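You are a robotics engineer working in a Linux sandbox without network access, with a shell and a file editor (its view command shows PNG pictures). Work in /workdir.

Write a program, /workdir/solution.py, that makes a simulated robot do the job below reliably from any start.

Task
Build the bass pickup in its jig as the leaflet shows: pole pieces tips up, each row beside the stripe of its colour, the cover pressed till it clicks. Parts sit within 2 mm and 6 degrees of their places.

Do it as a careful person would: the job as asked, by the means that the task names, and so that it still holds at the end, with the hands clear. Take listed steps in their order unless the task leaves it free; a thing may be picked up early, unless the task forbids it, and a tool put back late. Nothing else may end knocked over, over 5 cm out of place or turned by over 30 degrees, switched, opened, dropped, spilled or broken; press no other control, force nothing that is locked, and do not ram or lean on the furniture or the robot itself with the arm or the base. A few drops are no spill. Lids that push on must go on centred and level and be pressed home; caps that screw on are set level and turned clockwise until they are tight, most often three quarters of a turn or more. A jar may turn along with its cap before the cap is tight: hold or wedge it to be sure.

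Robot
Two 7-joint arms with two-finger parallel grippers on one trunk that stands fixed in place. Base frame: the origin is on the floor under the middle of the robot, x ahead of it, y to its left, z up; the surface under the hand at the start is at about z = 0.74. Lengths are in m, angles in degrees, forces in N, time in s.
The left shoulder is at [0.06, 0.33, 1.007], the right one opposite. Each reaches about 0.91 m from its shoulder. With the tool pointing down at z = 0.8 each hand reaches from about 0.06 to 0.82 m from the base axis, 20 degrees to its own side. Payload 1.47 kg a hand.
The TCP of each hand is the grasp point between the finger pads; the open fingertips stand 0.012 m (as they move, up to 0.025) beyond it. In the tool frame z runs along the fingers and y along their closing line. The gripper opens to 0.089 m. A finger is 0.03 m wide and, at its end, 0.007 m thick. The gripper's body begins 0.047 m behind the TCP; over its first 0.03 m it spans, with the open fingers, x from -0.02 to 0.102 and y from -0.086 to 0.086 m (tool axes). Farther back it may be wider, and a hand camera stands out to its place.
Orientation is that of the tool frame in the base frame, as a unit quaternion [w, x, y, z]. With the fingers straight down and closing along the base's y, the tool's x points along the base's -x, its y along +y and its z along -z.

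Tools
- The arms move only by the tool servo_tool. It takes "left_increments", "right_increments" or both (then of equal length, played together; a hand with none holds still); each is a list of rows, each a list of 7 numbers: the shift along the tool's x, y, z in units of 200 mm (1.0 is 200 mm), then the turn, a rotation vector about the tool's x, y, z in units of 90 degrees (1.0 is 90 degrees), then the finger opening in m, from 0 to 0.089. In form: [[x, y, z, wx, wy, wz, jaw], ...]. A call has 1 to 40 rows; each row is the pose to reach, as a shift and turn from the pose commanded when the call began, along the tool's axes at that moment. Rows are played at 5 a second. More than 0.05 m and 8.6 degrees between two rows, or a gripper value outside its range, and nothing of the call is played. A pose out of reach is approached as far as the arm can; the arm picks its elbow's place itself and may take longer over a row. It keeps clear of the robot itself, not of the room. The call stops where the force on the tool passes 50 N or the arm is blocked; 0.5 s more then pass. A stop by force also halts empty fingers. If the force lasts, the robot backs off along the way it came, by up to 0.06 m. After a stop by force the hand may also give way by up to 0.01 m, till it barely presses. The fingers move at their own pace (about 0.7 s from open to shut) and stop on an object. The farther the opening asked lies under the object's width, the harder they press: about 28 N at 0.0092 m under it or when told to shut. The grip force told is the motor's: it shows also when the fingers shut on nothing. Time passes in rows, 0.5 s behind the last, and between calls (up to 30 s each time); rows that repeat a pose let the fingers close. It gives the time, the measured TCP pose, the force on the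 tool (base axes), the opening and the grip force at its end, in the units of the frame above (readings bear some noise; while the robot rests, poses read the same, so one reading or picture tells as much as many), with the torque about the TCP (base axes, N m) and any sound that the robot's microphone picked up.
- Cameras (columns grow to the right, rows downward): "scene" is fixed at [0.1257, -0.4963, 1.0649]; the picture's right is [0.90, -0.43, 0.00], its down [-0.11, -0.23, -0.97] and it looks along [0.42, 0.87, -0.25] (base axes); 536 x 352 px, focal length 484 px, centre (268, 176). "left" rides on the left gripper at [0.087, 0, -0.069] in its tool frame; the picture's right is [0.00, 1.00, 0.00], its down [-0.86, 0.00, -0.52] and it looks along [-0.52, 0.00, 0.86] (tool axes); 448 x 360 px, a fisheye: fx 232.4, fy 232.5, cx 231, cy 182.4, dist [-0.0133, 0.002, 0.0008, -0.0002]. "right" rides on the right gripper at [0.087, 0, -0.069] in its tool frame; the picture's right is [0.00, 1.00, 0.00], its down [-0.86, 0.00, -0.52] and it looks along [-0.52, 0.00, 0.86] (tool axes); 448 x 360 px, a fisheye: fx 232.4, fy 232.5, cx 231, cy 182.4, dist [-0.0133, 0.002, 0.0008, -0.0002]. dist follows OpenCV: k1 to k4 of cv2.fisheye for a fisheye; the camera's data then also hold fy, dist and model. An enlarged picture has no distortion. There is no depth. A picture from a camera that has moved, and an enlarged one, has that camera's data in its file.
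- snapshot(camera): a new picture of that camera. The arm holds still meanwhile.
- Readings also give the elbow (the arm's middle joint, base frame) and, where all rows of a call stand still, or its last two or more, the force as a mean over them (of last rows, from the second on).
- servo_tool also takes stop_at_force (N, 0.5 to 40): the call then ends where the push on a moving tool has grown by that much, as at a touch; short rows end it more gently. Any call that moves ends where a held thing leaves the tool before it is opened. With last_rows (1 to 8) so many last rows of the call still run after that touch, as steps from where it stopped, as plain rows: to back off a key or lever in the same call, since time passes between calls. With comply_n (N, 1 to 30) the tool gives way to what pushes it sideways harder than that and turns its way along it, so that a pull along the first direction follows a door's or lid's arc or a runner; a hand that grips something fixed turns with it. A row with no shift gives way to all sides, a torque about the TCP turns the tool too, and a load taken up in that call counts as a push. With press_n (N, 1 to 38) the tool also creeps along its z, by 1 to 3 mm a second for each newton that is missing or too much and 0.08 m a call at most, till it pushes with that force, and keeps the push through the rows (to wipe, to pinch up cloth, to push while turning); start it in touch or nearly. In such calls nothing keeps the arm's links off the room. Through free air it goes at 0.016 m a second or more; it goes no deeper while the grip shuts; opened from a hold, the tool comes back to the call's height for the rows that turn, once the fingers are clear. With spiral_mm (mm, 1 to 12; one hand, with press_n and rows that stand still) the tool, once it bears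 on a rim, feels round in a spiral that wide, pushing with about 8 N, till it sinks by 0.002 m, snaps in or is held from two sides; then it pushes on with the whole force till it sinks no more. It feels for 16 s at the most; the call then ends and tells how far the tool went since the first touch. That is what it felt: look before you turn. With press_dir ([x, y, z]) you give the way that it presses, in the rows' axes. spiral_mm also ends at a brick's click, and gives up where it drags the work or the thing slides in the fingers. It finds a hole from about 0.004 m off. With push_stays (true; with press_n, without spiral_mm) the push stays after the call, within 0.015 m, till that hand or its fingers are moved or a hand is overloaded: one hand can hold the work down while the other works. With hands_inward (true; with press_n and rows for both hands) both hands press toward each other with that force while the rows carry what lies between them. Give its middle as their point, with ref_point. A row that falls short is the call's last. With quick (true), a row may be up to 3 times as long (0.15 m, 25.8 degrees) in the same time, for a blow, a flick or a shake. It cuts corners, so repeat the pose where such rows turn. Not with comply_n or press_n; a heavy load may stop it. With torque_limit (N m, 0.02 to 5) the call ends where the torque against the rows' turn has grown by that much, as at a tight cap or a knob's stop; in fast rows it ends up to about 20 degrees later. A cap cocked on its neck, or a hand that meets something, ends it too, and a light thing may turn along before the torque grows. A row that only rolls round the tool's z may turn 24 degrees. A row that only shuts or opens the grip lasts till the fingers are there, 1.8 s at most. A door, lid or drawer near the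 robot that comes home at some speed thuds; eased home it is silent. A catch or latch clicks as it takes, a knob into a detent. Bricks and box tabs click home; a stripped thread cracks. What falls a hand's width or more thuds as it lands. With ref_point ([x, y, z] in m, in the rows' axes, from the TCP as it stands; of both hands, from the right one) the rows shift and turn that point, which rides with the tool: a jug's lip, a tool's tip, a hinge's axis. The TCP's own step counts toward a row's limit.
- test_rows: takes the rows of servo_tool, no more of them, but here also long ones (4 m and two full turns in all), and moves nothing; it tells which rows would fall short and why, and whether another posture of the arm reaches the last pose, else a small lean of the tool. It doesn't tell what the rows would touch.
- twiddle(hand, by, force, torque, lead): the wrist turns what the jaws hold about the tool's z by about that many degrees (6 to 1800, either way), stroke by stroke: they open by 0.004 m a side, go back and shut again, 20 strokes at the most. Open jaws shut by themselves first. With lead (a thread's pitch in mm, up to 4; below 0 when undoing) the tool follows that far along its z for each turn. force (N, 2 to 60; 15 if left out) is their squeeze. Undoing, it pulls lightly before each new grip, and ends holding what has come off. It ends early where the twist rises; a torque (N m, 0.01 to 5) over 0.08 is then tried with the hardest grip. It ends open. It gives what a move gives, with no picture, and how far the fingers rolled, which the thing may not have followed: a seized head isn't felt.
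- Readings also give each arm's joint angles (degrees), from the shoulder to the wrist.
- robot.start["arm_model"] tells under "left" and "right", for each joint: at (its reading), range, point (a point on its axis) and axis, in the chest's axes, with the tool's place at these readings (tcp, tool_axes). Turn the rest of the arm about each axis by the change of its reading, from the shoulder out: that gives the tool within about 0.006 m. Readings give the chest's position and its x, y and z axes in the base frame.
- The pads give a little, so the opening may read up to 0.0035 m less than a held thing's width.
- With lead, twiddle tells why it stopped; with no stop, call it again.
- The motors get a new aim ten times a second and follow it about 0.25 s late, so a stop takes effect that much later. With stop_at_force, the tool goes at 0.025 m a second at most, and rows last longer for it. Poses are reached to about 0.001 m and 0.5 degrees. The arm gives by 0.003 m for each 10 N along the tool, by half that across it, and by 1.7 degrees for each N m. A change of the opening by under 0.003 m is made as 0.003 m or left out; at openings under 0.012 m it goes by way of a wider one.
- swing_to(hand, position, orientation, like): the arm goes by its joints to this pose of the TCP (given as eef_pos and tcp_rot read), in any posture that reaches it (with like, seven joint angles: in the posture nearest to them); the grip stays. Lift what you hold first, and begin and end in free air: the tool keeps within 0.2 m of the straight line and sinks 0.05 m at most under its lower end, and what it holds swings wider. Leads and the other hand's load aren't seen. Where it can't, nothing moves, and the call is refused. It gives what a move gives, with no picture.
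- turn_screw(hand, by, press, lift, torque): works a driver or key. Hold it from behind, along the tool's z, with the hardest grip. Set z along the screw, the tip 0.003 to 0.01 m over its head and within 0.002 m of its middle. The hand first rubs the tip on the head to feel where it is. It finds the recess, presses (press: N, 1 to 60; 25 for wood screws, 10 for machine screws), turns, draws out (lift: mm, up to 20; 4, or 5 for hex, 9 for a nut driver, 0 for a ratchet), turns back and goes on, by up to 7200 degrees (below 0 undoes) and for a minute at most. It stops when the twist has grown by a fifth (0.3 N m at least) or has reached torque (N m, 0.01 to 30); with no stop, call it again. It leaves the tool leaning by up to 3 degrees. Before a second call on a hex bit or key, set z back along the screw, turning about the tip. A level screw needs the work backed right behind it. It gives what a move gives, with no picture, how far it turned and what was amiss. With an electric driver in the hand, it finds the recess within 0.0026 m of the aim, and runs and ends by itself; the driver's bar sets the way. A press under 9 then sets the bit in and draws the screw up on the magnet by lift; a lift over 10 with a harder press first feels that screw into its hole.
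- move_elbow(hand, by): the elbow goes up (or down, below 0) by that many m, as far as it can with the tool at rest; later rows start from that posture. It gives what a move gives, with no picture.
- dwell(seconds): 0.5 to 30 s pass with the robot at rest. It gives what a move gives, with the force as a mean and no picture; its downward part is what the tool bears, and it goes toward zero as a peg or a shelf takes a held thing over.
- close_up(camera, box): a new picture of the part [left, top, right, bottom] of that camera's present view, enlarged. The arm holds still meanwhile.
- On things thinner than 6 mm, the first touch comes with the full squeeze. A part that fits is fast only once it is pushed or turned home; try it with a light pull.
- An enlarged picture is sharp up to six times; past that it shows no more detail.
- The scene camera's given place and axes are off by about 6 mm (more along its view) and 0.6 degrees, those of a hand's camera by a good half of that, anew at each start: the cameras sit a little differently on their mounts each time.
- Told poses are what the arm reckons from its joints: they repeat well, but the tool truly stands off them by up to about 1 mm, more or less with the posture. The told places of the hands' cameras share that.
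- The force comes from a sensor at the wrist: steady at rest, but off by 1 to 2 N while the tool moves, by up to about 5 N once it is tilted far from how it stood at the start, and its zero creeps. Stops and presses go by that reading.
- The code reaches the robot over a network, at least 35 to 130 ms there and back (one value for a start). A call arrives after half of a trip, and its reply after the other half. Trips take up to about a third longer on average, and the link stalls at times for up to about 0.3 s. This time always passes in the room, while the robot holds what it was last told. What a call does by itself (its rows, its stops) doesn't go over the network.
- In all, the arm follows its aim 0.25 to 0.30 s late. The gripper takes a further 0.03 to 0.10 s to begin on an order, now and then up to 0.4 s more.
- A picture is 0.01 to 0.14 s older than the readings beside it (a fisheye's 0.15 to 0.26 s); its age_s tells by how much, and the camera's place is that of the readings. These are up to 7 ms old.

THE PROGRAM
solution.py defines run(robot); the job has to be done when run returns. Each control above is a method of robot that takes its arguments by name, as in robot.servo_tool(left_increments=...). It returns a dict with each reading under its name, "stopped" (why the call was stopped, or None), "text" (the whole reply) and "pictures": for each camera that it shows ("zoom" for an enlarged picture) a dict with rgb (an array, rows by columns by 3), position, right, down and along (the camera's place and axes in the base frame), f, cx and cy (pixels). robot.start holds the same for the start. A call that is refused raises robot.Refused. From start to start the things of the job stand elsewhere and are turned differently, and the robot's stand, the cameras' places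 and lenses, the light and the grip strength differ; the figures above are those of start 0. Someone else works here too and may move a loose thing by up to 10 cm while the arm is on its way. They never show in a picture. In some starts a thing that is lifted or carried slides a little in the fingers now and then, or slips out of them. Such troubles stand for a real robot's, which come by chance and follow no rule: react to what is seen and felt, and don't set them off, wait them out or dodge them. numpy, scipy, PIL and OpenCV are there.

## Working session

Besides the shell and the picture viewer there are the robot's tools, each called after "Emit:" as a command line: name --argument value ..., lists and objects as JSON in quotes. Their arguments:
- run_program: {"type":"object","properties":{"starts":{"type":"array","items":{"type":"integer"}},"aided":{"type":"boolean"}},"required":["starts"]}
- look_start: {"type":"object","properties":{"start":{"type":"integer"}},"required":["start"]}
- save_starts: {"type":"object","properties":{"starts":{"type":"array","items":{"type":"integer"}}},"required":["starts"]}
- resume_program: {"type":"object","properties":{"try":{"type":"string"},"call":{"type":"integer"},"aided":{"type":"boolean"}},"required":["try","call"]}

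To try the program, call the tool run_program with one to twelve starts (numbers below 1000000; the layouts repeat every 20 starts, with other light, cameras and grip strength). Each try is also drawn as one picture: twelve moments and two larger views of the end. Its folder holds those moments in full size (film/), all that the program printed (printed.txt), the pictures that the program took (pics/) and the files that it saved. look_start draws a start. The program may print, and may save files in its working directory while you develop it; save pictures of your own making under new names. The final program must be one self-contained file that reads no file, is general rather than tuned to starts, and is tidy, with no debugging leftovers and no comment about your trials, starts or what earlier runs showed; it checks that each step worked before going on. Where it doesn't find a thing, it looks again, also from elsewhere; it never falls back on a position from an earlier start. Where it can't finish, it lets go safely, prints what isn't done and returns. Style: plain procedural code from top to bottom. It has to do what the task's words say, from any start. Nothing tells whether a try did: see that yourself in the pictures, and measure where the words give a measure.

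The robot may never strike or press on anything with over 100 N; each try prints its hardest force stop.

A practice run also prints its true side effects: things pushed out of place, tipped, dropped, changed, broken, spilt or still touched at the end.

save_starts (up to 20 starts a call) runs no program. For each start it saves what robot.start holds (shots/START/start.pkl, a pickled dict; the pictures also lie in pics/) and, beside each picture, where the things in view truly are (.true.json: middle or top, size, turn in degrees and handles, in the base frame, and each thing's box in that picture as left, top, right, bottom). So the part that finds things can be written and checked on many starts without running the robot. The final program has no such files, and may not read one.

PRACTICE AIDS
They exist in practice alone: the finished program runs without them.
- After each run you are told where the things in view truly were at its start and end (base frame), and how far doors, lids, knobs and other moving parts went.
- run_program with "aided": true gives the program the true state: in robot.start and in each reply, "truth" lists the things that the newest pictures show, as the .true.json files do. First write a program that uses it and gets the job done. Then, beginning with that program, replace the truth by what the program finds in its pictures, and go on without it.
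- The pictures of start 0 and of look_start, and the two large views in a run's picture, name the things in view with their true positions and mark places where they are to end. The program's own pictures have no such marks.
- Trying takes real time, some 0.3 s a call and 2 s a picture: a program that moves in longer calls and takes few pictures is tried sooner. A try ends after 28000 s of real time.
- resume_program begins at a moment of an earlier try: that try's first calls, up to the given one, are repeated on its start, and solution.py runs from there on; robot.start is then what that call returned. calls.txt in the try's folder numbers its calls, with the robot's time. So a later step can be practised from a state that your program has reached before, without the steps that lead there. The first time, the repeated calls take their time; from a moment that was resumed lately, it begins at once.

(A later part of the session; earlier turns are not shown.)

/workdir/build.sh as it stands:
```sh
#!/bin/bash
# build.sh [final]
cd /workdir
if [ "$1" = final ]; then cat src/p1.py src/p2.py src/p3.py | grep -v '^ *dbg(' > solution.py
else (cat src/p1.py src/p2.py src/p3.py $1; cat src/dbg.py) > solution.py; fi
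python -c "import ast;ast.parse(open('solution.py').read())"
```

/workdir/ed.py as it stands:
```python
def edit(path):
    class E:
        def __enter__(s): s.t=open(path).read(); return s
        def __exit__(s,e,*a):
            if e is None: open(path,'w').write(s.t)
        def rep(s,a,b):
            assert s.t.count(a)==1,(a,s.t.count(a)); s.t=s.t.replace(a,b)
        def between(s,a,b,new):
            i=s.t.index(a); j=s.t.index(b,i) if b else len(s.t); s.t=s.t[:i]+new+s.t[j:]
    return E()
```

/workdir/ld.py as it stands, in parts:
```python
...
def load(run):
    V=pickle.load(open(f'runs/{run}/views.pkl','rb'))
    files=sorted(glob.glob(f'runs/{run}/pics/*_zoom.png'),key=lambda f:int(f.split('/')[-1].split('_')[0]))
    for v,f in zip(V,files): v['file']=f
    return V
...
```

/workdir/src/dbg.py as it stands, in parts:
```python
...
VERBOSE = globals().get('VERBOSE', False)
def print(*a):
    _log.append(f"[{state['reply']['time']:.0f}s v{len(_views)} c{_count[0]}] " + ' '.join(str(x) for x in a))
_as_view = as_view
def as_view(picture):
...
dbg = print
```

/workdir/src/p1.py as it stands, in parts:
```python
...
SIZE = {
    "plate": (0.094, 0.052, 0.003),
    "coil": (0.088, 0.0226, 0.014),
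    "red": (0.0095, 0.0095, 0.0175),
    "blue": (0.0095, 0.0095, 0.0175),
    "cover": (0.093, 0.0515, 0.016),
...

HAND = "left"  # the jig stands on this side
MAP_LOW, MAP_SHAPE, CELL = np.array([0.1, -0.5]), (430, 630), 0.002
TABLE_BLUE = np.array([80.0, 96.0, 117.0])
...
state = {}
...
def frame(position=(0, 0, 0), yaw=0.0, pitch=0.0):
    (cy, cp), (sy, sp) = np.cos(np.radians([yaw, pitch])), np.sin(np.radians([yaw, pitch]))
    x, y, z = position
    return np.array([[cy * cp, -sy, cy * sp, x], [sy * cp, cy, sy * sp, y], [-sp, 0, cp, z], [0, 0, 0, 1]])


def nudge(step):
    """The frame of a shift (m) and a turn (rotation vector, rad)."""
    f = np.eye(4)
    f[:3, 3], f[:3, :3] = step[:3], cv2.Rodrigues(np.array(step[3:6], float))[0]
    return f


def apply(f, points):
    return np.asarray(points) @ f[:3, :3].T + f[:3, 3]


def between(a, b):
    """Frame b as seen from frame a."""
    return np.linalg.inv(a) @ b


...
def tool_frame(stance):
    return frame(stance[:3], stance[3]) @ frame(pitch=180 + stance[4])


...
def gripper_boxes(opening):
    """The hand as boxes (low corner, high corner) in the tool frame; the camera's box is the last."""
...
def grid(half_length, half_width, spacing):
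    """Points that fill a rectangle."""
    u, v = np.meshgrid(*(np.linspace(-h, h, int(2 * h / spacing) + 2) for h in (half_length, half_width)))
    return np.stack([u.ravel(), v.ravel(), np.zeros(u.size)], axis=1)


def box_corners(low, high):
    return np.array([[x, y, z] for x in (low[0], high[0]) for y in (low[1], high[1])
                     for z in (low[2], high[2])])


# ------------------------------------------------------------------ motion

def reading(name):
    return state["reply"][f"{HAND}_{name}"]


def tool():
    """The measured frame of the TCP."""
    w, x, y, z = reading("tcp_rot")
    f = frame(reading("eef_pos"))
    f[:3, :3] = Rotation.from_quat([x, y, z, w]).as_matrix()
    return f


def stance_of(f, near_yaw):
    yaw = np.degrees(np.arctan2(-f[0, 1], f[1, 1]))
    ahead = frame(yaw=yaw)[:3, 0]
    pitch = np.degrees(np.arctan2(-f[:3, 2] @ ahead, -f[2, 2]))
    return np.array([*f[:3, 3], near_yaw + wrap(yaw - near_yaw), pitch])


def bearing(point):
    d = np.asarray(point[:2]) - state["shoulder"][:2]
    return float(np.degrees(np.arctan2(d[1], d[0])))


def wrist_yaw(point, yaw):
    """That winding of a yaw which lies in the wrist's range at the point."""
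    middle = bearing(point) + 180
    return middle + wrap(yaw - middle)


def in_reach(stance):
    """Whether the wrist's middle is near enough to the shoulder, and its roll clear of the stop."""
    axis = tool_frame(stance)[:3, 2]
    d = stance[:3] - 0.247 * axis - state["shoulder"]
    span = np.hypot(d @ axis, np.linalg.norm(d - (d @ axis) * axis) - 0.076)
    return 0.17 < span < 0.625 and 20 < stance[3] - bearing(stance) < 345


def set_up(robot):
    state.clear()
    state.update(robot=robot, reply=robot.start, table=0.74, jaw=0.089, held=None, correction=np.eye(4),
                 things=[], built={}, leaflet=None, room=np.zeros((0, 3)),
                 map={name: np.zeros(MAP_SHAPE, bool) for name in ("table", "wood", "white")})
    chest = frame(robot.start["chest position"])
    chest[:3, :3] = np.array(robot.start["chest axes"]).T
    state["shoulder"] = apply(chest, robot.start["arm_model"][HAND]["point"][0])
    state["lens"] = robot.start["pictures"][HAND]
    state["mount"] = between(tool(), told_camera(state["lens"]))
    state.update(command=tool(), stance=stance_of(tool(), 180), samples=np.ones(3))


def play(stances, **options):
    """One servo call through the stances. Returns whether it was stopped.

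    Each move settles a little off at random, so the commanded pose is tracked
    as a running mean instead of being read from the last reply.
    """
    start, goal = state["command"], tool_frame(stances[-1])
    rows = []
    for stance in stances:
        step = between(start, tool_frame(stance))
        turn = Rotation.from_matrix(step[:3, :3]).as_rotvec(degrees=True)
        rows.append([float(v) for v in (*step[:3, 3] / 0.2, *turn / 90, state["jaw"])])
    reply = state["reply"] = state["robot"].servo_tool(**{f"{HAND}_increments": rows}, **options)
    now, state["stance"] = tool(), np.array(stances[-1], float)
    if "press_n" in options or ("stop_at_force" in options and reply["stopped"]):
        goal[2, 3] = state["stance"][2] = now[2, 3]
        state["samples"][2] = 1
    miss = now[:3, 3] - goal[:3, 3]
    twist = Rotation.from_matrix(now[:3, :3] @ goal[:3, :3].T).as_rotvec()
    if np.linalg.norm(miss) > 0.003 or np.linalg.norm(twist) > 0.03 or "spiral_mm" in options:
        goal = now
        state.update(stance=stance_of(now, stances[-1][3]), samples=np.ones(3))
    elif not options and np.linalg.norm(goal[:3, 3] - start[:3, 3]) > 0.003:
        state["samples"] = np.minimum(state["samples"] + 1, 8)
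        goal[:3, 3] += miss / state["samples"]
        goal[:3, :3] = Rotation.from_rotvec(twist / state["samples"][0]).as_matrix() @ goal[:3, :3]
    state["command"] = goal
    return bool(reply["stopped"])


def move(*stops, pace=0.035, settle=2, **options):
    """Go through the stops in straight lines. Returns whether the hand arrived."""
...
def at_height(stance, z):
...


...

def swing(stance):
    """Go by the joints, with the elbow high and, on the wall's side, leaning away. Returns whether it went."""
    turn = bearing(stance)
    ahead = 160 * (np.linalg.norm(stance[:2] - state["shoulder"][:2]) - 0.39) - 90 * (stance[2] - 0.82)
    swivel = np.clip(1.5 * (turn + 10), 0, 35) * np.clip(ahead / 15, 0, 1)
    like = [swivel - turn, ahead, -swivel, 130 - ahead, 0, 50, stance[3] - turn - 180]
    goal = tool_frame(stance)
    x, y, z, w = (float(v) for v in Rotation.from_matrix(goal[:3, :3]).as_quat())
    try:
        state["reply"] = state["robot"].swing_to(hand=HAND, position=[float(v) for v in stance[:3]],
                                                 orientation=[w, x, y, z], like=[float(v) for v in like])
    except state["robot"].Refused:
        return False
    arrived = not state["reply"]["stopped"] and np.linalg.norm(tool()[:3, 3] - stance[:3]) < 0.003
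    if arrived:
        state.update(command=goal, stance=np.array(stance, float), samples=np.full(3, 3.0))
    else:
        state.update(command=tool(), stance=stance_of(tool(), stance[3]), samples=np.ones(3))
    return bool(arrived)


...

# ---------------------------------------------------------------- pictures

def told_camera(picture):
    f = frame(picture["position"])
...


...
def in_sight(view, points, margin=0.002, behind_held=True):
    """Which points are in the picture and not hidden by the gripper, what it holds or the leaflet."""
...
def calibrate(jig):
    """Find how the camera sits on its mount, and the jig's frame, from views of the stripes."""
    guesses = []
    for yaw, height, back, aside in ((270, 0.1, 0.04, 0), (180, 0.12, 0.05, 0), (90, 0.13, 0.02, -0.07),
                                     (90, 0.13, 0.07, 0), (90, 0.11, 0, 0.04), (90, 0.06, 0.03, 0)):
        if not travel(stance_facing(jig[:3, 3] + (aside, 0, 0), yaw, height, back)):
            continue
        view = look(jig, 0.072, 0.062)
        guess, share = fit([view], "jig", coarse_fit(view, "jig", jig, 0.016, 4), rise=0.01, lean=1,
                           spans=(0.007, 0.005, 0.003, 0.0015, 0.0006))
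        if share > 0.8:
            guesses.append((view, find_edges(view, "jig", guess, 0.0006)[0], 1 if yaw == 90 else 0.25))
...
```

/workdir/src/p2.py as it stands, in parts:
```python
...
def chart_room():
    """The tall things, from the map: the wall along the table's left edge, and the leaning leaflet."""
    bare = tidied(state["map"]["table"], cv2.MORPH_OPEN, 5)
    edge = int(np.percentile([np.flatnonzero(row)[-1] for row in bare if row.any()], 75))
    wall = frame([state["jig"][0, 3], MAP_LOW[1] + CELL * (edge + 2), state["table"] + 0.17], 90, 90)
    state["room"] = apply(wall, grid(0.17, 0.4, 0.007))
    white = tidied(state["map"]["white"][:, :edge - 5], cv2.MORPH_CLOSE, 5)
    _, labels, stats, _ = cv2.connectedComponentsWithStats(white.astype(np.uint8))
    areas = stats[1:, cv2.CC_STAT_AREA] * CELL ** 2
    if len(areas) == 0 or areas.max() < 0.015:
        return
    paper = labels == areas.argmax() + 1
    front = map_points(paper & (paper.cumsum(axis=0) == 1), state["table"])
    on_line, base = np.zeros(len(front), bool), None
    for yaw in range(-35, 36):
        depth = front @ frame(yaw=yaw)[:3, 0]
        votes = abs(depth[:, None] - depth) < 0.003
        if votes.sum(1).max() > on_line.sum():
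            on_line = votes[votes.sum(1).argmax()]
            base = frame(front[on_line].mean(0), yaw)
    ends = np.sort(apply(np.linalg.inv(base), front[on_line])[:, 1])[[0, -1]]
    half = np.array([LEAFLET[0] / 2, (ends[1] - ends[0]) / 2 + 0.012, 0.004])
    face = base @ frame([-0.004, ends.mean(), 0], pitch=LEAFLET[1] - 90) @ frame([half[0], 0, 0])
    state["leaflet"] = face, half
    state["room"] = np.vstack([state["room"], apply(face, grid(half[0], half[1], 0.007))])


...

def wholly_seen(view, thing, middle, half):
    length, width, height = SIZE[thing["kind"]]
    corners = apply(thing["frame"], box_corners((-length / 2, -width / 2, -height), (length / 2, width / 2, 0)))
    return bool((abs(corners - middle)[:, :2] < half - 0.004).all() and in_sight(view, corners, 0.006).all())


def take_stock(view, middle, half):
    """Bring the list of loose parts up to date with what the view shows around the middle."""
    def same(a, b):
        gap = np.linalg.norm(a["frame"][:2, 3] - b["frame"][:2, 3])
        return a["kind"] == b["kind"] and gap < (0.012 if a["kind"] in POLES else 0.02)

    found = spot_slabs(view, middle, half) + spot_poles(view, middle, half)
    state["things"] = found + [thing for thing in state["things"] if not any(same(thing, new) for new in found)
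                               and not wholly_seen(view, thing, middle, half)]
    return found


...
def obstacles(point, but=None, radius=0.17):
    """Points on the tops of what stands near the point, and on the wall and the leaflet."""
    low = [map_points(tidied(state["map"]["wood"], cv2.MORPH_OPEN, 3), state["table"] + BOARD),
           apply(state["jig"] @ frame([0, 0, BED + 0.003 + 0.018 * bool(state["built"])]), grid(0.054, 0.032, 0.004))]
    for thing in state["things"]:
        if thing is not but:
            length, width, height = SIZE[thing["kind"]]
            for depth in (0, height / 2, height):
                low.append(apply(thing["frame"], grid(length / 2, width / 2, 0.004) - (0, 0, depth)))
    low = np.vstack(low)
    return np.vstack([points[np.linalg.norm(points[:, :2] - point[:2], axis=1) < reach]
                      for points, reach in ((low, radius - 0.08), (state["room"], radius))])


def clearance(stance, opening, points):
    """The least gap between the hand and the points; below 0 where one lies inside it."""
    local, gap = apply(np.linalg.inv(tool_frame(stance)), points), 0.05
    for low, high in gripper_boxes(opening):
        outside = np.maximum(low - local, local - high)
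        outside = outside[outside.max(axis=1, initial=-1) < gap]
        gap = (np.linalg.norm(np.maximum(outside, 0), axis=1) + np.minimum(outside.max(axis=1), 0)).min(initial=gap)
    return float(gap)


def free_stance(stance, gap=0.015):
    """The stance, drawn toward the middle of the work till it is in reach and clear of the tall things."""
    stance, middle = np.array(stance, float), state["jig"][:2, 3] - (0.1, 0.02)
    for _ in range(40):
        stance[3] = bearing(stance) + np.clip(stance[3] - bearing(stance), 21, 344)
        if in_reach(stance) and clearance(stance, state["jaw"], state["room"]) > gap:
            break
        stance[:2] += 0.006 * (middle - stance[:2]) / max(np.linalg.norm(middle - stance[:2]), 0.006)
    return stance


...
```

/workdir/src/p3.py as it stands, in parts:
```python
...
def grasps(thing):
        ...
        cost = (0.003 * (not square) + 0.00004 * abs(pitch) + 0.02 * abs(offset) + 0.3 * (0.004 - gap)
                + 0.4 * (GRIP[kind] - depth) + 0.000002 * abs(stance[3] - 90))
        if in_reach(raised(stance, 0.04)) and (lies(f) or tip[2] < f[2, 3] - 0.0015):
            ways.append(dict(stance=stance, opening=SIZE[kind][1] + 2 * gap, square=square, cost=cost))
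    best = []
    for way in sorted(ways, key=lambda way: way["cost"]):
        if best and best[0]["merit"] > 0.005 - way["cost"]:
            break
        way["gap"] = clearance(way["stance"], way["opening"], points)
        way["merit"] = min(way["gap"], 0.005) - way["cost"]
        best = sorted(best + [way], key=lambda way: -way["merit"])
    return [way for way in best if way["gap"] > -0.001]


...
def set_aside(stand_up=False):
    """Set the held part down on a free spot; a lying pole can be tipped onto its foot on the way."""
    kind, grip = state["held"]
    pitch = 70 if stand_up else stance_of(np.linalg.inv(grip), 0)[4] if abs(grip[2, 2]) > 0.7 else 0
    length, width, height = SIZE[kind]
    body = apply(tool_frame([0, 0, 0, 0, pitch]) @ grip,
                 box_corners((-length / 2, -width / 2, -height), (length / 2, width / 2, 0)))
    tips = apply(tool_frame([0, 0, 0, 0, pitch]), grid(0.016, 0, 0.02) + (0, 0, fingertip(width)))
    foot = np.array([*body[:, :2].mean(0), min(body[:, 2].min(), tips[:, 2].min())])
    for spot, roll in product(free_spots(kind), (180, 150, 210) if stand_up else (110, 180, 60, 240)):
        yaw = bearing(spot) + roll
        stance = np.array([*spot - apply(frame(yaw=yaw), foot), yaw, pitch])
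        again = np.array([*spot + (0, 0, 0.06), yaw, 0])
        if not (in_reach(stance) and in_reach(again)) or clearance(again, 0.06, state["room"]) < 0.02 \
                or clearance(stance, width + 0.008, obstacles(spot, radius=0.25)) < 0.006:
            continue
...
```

```bash
cd /workdir && python - <<'E'
from ed import edit
with edit('src/p1.py') as e:
    e.between('def set_up(robot):', 'def play(', '''def arm_at(angles):
    """The tool's frame at these joint angles, the elbow's lean to the right, and the arm's gap to the wall."""
    arm, f, housings, axes = state["arm"], state["chest"], [], []
    for point, axis, turn in zip(arm["point"], arm["axis"], np.radians(angles - arm["at"])):
        step = nudge([0, 0, 0, *axis * turn])
        step[:3, 3] = point - step[:3, :3] @ point
        f = f @ step
        housings.append(apply(f, point + 0.06 * axis))
        axes.append(f[:3, :3] @ axis)
    gap = state["wall"] - max(housings[3][1] + 0.11, housings[5][1] + 0.055)
    return f @ state["flange"], np.degrees(np.arcsin(axes[3][2])), gap


def posture(stance):
    """Joint angles for the stance, leaning away from the wall as far as needed; None if there are none."""
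    goal, turn = tool_frame(stance), bearing(stance)

    def errors(angles):
        f, lean, gap = arm_at(angles)
        return [*(f - goal)[:3].ravel() * 100, 0.0003 * (lean - 15), max(0.03 - gap, 0), 0.01 * max(lean - 50, 0)]

    low, high = state["arm"]["range"].T + [[7], [-7]]
    guess = np.clip([70 - turn, 25, -70, 120, 10, 50, stance[3] - turn - 190], low + 1, high - 1)
    angles = least_squares(errors, guess, bounds=(low, high), x_scale=10, max_nfev=60, ftol=1e-4).x
    f, _, gap = arm_at(angles)
    return angles if abs(f - goal).max() < 0.003 and gap > 0.008 else None


def set_up(robot):
    state.clear()
    state.update(robot=robot, reply=robot.start, table=0.74, jaw=0.089, held=None, correction=np.eye(4),
                 things=[], built={}, leaflet=None, tall=np.zeros((0, 3)),
                 map={name: np.zeros(MAP_SHAPE, bool) for name in ("table", "wood", "white")})
    arm = state["arm"] = {name: np.array(value) for name, value in robot.start["arm_model"][HAND].items()}
    state.update(chest=frame(robot.start["chest position"]), flange=frame(arm["tcp"]))
    state["chest"][:3, :3], state["flange"][:3, :3] = np.array(robot.start["chest axes"]).T, arm["tool_axes"].T
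    state["shoulder"] = apply(state["chest"], arm["point"][0])
    state["wall"] = state["shoulder"][1] + 0.16  # till it is seen, it is taken to be close by
    state["lens"] = robot.start["pictures"][HAND]
    state["mount"] = between(tool(), told_camera(state["lens"]))
    state.update(command=tool(), stance=stance_of(tool(), 180), samples=np.ones(3))


''')
    e.between('def swing(stance):', '# ---------------------------------------------------------------- pictures', '''def extent(f, opening, direction):
    """How far the hand at the frame, with what it holds, reaches in the direction."""
    reach = (gripper_boxes(opening) * (direction @ f[:3, :3])).max(axis=1).sum(axis=1).max() + direction @ f[:3, 3]
    if state["held"]:
        kind, grip = state["held"]
        reach = max(reach, (apply(f @ grip, corners(kind)) @ direction).max())
    return reach


def clearance(f, opening, points):
    """The least gap between the hand at the frame and the wall or the points; below 0 where they overlap."""
    local, gap = apply(np.linalg.inv(f), points), min(state["wall"] - extent(f, opening, LEFT), 0.05)
    for low, high in gripper_boxes(opening):
        outside = np.maximum(low - local, local - high)
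        outside = outside[outside.max(axis=1, initial=-1) < gap]
        gap = (np.linalg.norm(np.maximum(outside, 0), axis=1) + np.minimum(outside.max(axis=1), 0)).min(initial=gap)
    return float(gap)


def path_is_free(first, last):
    """Whether the joints can go straight between two postures, clear of the room and high over the table."""
    gaps = []
    for angles in np.linspace(first, last, 30):
        f, _, gap = arm_at(angles)
        gaps.append([gap, clearance(f, state["jaw"], state["tall"]),
                     -extent(f, state["jaw"], -UP) - state["table"] - 0.06])
    return bool((np.min(gaps, axis=0) > np.min([gaps[0], gaps[-1], [0.015] * 3], axis=0) - 0.004).all())


def swing(stance, angles):
    """Go to the stance by the joints. Returns whether the hand arrived."""
    goal = tool_frame(stance)
    x, y, z, w = Rotation.from_matrix(goal[:3, :3]).as_quat().tolist()
    try:
        state["reply"] = state["robot"].swing_to(hand=HAND, position=[float(v) for v in stance[:3]],
                                                 orientation=[w, x, y, z], like=angles.tolist())
    except state["robot"].Refused:
        return False
    dbg_swing(angles)
    if not state["reply"]["stopped"] and np.linalg.norm(tool()[:3, 3] - stance[:3]) < 0.003:
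        state.update(command=goal, stance=np.array(stance, float), samples=np.full(3, 3.0))
        return True
    state.update(command=tool(), stance=stance_of(tool(), stance[3]), samples=np.ones(3))
    if "blocked" in str(state["reply"]["stopped"]) or "force" in str(state["reply"]["stopped"]):
        state["wall"] -= 0.008
        move(state["stance"] + (-0.02, -0.03, 0.02, 0, 0), settle=0)
    return False


def hub(stance):
    """A stance in the free air before the shoulder, with the wrist rolled as at the given one."""
    place = np.array([*state["shoulder"][:2] + (0.35, -0.15), state["table"] + 0.2])
    return np.array([*place, bearing(place) + np.clip(stance[3] - bearing(stance), 45, 340), 0])


def travel(stance):
    """Rise clear of the table's things and swing to the stance, if need be by a way round."""
    if state["stance"][2] < state["table"] + 0.085:
        move(at_height(state["stance"], state["table"] + 0.09), settle=0)
    for ends in ((), (stance,), (state["stance"],), (state["stance"], stance)):
        route = [hub(end) for end in ends] + [stance]
        postures = [np.array(reading("joint angles"))] + [posture(stop) for stop in route]
        if all(angles is not None for angles in postures) and all(map(path_is_free, postures, postures[1:])):
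            wall = state["wall"]
            dbg_route(route, postures)
            if all(map(swing, route, postures[1:])):
                return True
            if state["wall"] != wall:
                break
    dbg('NO ROUTE', stance)
    return False


''')
    e.between('def box_corners', '# ------------------------------------------------------------------ motion', '''def corners(kind):
    length, width, height = SIZE[kind]
    return np.array(list(product((-length / 2, length / 2), (-width / 2, width / 2), (-height, 0))))


''')
    e.rep('HAND = "left"  # the jig stands on this side\n', 'HAND = "left"  # the jig stands on this side, and beyond it is a wall\nLEFT, UP = np.eye(3)[1:]\n')
    e.rep('''    return 0.17 < span < 0.625 and 20 < stance[3] - bearing(stance) < 345''','''    return 0.17 < span < 0.625 and 30 < stance[3] - bearing(stance) < 360''')
    e.rep('middle = bearing(point) + 180','middle = bearing(point) + 195')
    e.rep('''    guesses = []
    for yaw, height, back, aside''','''    state["wall"], guesses = max(state["wall"], jig[1, 3] + 0.3), []
    for yaw, height, back, aside''')
    e.t=e.t.replace('dbg_swing(angles)','dbg(*off_plan(angles)) if off_plan(angles) else None').replace('dbg_route(route, postures)',"dbg('route', len(route), route[-1], 'J', np.round(postures[-1])) if VERBOSE or len(route) > 1 else None")
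with edit('src/p2.py') as e:
    e.rep('''    wall = frame([state["jig"][0, 3], MAP_LOW[1] + CELL * (edge + 2), state["table"] + 0.17], 90, 90)
    state["room"] = apply(wall, grid(0.17, 0.4, 0.007))
''','''    state["wall"] = MAP_LOW[1] + CELL * (edge + 2)
''')
    e.rep('''    state["room"] = np.vstack([state["room"], apply(face, grid(half[0], half[1], 0.007))])''','''    state["tall"] = apply(face, grid(half[0], half[1], 0.007))''')
    e.between('def wholly_seen','def take_stock','''def wholly_seen(view, thing, middle, half):
    points = apply(thing["frame"], corners(thing["kind"]))
    return bool((abs(points - middle)[:, :2] < half - 0.004).all() and in_sight(view, points, 0.006).all())


''')
    e.rep('and on the wall and the leaflet.','and on the leaflet.')
    e.rep('(state["room"], radius)','(state["tall"], radius)')
    e.between('def clearance','def free_stance','')
    e.rep('''        stance[3] = bearing(stance) + np.clip(stance[3] - bearing(stance), 21, 344)
        if in_reach(stance) and clearance(stance, state["jaw"], state["room"]) > gap:
''','''        stance[3] = bearing(stance) + np.clip(stance[3] - bearing(stance), 40, 350)
        if in_reach(stance) and clearance(tool_frame(stance), state["jaw"], state["tall"]) > gap \\
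                and posture(stance) is not None:
''')
with edit('src/p3.py') as e:
    e.rep('''        way["gap"] = clearance(way["stance"], way["opening"], points)
        way["merit"] = min(way["gap"], 0.005) - way["cost"]
        best = sorted(best + [way], key=lambda way: -way["merit"])
    return [way for way in best if way["gap"] > -0.001]
''','''        way["gap"] = clearance(tool_frame(way["stance"]), way["opening"], points)
        way["merit"] = min(way["gap"], 0.005) - way["cost"]
        if way["gap"] > -0.001 and not (best and best[0]["merit"] > way["merit"]) \\
                and posture(way["stance"]) is not None:
            best = [way]
    return best
''')
    e.rep('''    length, width, height = SIZE[kind]
    body = apply(tool_frame([0, 0, 0, 0, pitch]) @ grip,
                 box_corners((-length / 2, -width / 2, -height), (length / 2, width / 2, 0)))
''','''    _, width, height = SIZE[kind]
    body = apply(tool_frame([0, 0, 0, 0, pitch]) @ grip, corners(kind))
''')
    e.rep('''clearance(again, 0.06, state["room"]) < 0.02 \\
                or clearance(stance, width + 0.008, obstacles(spot, radius=0.25)) < 0.006:''','''clearance(tool_frame(again), 0.06, state["tall"]) < 0.03 \\
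                or clearance(tool_frame(stance), width + 0.008, obstacles(spot, radius=0.25)) < 0.006:''')
with edit('src/dbg.py') as e:
    e.rep('_as_view = as_view','''def off_plan(angles):
    d = np.array(reading('joint angles')) - angles
    return ('   off plan', np.round(angles), np.round(d)) if abs(d).max() > 5 else None
_as_view = as_view''')
E
./build.sh; cat ld.py; cat > t_ik.py <<'E'
import pickle, time, numpy as np, types, sys
np.set_printoptions(precision=3, suppress=True, linewidth=200)
exec(open('solution.py').read().split('# ======== development hooks')[0]); dbg=print
from tab import truth
def setup(i):
    s=pickle.load(open(f'shots/{i}/start.pkl','rb'))
    set_up(types.SimpleNamespace(start=s)); return s
if __name__=='__main__':
    s=setup(3)
    print(arm_at(np.array(s['left_joint angles'])), tool())
    for wall,st in [(0.49,[0.58,0.17,0.8,90,0]),(0.49,[0.43,0.17,0.8,90,0]),(0.49,[0.43,0.17,1.0,90,0]),(0.49,[0.4,-0.13,0.98,90,0]),(0.49,[0.41,0.414,0.77,120,0]),(0.49,[0.41,0.414,0.85,120,0]),(0.49,[0.41,0.414,0.85,60,0]),(0.59,[0.64,0.52,0.77,144,0]),(0.59,[0.64,0.51,0.77,144,20]),(0.59,[0.64,0.51,0.77,144,-20]),(0.59,[0.37,0.517,0.77,129,0]),(0.54,[0.35,0.459,0.77,154,0]),(0.54,[0.72,0.05,0.77,90,0]),(0.59,[0.41,0.18,0.94,300,0])]:
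        state['wall']=wall; t=time.time(); a=posture(np.array(st,float)); t=time.time()-t
        print(wall,st,None if a is None else (a.round(0),np.round(arm_at(a)[1:],3)),round(t,3))
E
python t_ik.py
```

```text
import pickle,glob,cv2,numpy as np
def load(run):
    V=pickle.load(open(f'runs/{run}/views.pkl','rb'))
    files=sorted(glob.glob(f'runs/{run}/pics/*_zoom.png'),key=lambda f:int(f.split('/')[-1].split('_')[0]))
    for v,f in zip(V,files): v['file']=f
    return V
def rgb(v):
    if 'rgb' not in v:
        v['rgb']=(cv2.imread(v['file'])[...,::-1].astype(np.float32)*v['gain']).astype(np.float32)
    return v
def draw(G,v,kind,f,held=False,span=0.0008,im=None,scale=1):
    if im is None: im=cv2.resize(np.clip(v['rgb'][...,::-1]*1.3,0,255).astype(np.uint8),None,fx=scale,fy=scale,interpolation=cv2.INTER_CUBIC)
    for rows,t in G['outlines'](kind):
        _,p,_,_=G['edge_points'](v,rows,f,held)
        for q in p: cv2.circle(im,(int(round((q[0]+.5)*scale-.5)),int(round((q[1]+.5)*scale-.5))),1,(0,255,255),-1)
    e,_=G['find_edges'](v,kind,f,span,held)
    for q in e[:,3:5]: cv2.circle(im,(int(round((q[0]+.5)*scale-.5)),int(round((q[1]+.5)*scale-.5))),1,(0,255,0),-1)
    return im
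(array([[-1.   ,  0.   , -0.001,  0.388],
       [ 0.   ,  1.   , -0.   ,  0.252],
       [ 0.001, -0.   , -1.   ,  1.054],
       [ 0.   ,  0.   ,  0.   ,  1.   ]]), np.float64(-2.0866873163532436), np.float64(-0.04116374969286374)) [[-1.     0.     0.     0.389]
 [ 0.     1.     0.     0.252]
 [ 0.     0.    -1.     1.054]
 [ 0.     0.     0.     1.   ]]
0.49 [0.58, 0.17, 0.8, 90, 0] (array([ 52.,  33., -39., 109.,  28.,  47., -91.]), array([19.971,  0.13 ])) 0.05
0.49 [0.43, 0.17, 0.8, 90, 0] (array([ 93.,  14., -68., 142.,  23.,  35., -84.]), array([13.241,  0.091])) 0.066
0.49 [0.43, 0.17, 1.0, 90, 0] None 0.052
0.49 [0.4, -0.13, 0.98, 90, 0] (array([ 97.,  30., -57.,  89.,  26.,  75., -53.]), array([25.018,  0.187])) 0.066
0.49 [0.41, 0.414, 0.77, 120, 0] (array([ 62.,  14., -71., 150.,  29.,  28., -95.]), array([13.221,  0.015])) 0.05
0.49 [0.41, 0.414, 0.85, 120, 0] (array([  96.,   28., -109.,  147.,   36.,   49., -101.]), array([26.386,  0.025])) 0.059
0.49 [0.41, 0.414, 0.85, 60, 0] (array([  96.,   28., -109.,  147.,   36.,   49., -161.]), array([26.106,  0.025])) 0.062
0.59 [0.64, 0.52, 0.77, 144, 0] (array([ 10.,  48., -36.,  91.,  33.,  53., -73.]), array([25.487,  0.013])) 0.049
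0.59 [0.64, 0.51, 0.77, 144, 20] (array([ 11.,  43., -38., 101.,  62.,  47., -99.]), array([24.943,  0.017])) 0.063
0.59 [0.64, 0.51, 0.77, 144, -20] (array([  8.,  56., -31.,  73.,  11.,  70., -55.]), array([25.246,  0.045])) 0.063
0.59 [0.37, 0.517, 0.77, 129, 0] (array([  40.,   12.,  -67.,  150.,   24.,   27., -100.]), array([10.794,  0.036])) 0.048
0.54 [0.35, 0.459, 0.77, 154, 0] (array([ 80.,  13., -98., 159.,  31.,  26., -72.]), array([13.169,  0.039])) 0.059
0.54 [0.72, 0.05, 0.77, 90, 0] (array([ 29.,  70., -16.,  40.,  16.,  71., -72.]), array([15.   ,  0.175])) 0.031
0.59 [0.41, 0.18, 0.94, 300, 0] (array([ 149.,   24., -130.,  137.,   21.,   61.,  126.]), array([18.333,  0.176])) 0.054
```

```bash
cd /workdir && python - <<'E'
from ed import edit
with edit('src/p1.py') as e:
    e.between('''    def errors(angles):
        f, lean, gap''','def set_up(robot):','''    low, high = state["arm"]["range"].T + [[8], [-8]]

    def errors(angles):
        f, lean, gap = arm_at(angles)
        return np.array([*(f - goal)[:3].ravel() * 10, *0.01 * (angles - np.clip(angles, low, high)),
                         0.0002 * (lean - 15), 0.002 * max(lean - 45, 0), max(0.03 - gap, 0)])

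    guess = np.array([70 - turn, 25, -70, 120, 10, 50, stance[3] - turn - 190])
    angles = least_squares(errors, guess, method="lm", x_scale=10, max_nfev=400).x
    f, _, gap = arm_at(angles)
    within = abs(angles - np.clip(angles, low, high)).max() < 2
    return angles if within and abs(f - goal).max() < 0.002 and gap > 0.008 else None


''')
    e.rep('''    goal, turn = tool_frame(stance), bearing(stance)

    low,''','''    goal, turn = tool_frame(stance), bearing(stance)
    low,''')
E
./build.sh; python t_ik.py | tail -14
```

```text
0.49 [0.58, 0.17, 0.8, 90, 0] (array([ 45.,  31., -31., 110.,  21.,  45., -87.]), array([15.   ,  0.109])) 0.009
0.49 [0.43, 0.17, 0.8, 90, 0] (array([ 95.,  16., -70., 141.,  26.,  36., -86.]), array([15. ,  0.1])) 0.008
0.49 [0.43, 0.17, 1.0, 90, 0] (array([ 151.,   21., -134.,  126.,   16.,   70.,  -80.]), array([15.   ,  0.062])) 0.009
0.49 [0.4, -0.13, 0.98, 90, 0] (array([ 85.,  24., -40.,  89.,  16.,  73., -47.]), array([15.   ,  0.164])) 0.008
0.49 [0.41, 0.414, 0.77, 120, 0] (array([  68.,   21.,  -76.,  149.,   41.,   32., -104.]), array([20.698,  0.03 ])) 0.011
0.49 [0.41, 0.414, 0.85, 120, 0] (array([  94.,   31., -107.,  147.,   39.,   51., -103.]), array([29.502,  0.03 ])) 0.008
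0.49 [0.41, 0.414, 0.85, 60, 0] (array([  94.,   31., -107.,  147.,   39.,   51., -163.]), array([29.479,  0.03 ])) 0.008
0.59 [0.64, 0.52, 0.77, 144, 0] (array([ 21.,  57., -54.,  89.,  51.,  61., -82.]), array([42.882,  0.028])) 0.037
0.59 [0.64, 0.51, 0.77, 144, 20] (array([  24.,   55.,  -58.,  100.,   78.,   61., -104.]), array([43.997,  0.024])) 0.06
0.59 [0.64, 0.51, 0.77, 144, -20] (array([  0.,  53., -19.,  73.,   0.,  69., -49.]), array([15.   ,  0.037])) 0.011
0.59 [0.37, 0.517, 0.77, 129, 0] (array([  45.,   16.,  -72.,  150.,   32.,   29., -106.]), array([15.   ,  0.045])) 0.007
0.54 [0.35, 0.459, 0.77, 154, 0] (array([ 79.,  15., -96., 158.,  34.,  27., -74.]), array([15.   ,  0.043])) 0.007
0.54 [0.72, 0.05, 0.77, 90, 0] (array([ 29.,  70., -16.,  40.,  16.,  71., -72.]), array([15.   ,  0.175])) 0.049
0.59 [0.41, 0.18, 0.94, 300, 0] (array([ 155.,   22., -136.,  137.,   17.,   60.,  129.]), array([15.   ,  0.159])) 0.01
```

```bash
cd /workdir && echo "VERBOSE = True" > src/v.py && ./build.sh src/v.py
```

```text
(no output)
```

Emit:
run_program --starts '[3]'

```text
start 3: the program ran to its end; ended at 131 s after 111 calls; force stops 0; side effects: pu plate is still touched; picture: runs/016_start3/film.png
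truly, at the start (base frame, m): brass base plate middle [0.619, 0.348, 0.757], turned -119.0 degrees; pickup coil middle [0.415, 0.409, 0.747], turned -119.0 degrees; pickup coil middle [0.452, 0.158, 0.747], turned 20.0 degrees; red-tipped pole piece middle [0.446, 0.104, 0.749], turned -7.0 degrees; blue-tipped pole piece middle [0.48, 0.015, 0.754], turned -90.0 degrees; blue-tipped pole piece middle [0.579, -0.097, 0.749], turned 152.0 degrees; red-tipped pole piece middle [0.417, 0.021, 0.749], turned 1.0 degrees; blue-tipped pole piece middle [0.516, 0.045, 0.754], turned -90.0 degrees; red-tipped pole piece middle [0.406, 0.057, 0.749], turned -48.0 degrees; red-tipped pole piece middle [0.567, -0.045, 0.749], turned -27.0 degrees; blue-tipped pole piece middle [0.43, -0.131, 0.749], turned -167.0 degrees; eight-hole pickup cover middle [0.648, -0.007, 0.748], turned -60.0 degrees; magnet block middle [0.498, 0.0, 0.745], turned -90.0 degrees; white power lead middle [0.466, -0.21, 0.742]; white power plug middle [0.577, -0.186, 0.745], turned 90.0 degrees; white power plug middle [0.577, -0.234, 0.745], turned 90.0 degrees
truly, at the end (base frame, m): brass base plate middle [0.577, 0.169, 0.924], turned -90.0 degrees; pickup coil middle [0.415, 0.409, 0.747], turned -119.0 degrees; pickup coil middle [0.452, 0.158, 0.747], turned 20.0 degrees; red-tipped pole piece middle [0.446, 0.104, 0.749], turned -7.0 degrees; blue-tipped pole piece middle [0.48, 0.015, 0.754], turned -90.0 degrees; blue-tipped pole piece middle [0.579, -0.097, 0.749], turned 152.0 degrees; red-tipped pole piece middle [0.417, 0.021, 0.749], turned 1.0 degrees; blue-tipped pole piece middle [0.516, 0.045, 0.754], turned -90.0 degrees; red-tipped pole piece middle [0.406, 0.057, 0.749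], turned -48.0 degrees; red-tipped pole piece middle [0.567, -0.045, 0.749], turned -27.0 degrees; blue-tipped pole piece middle [0.43, -0.131, 0.749], turned -167.0 degrees; eight-hole pickup cover middle [0.648, -0.007, 0.748], turned -60.0 degrees; small cork block middle [0.619, 0.348, 0.746], turned -119.0 degrees; magnet block middle [0.498, 0.0, 0.745], turned -90.0 degrees; pickup leaflet middle [0.862, 0.104, 0.873], turned -82.0 degrees; yellow patch lead middle [0.456, -0.32, 0.743]
```

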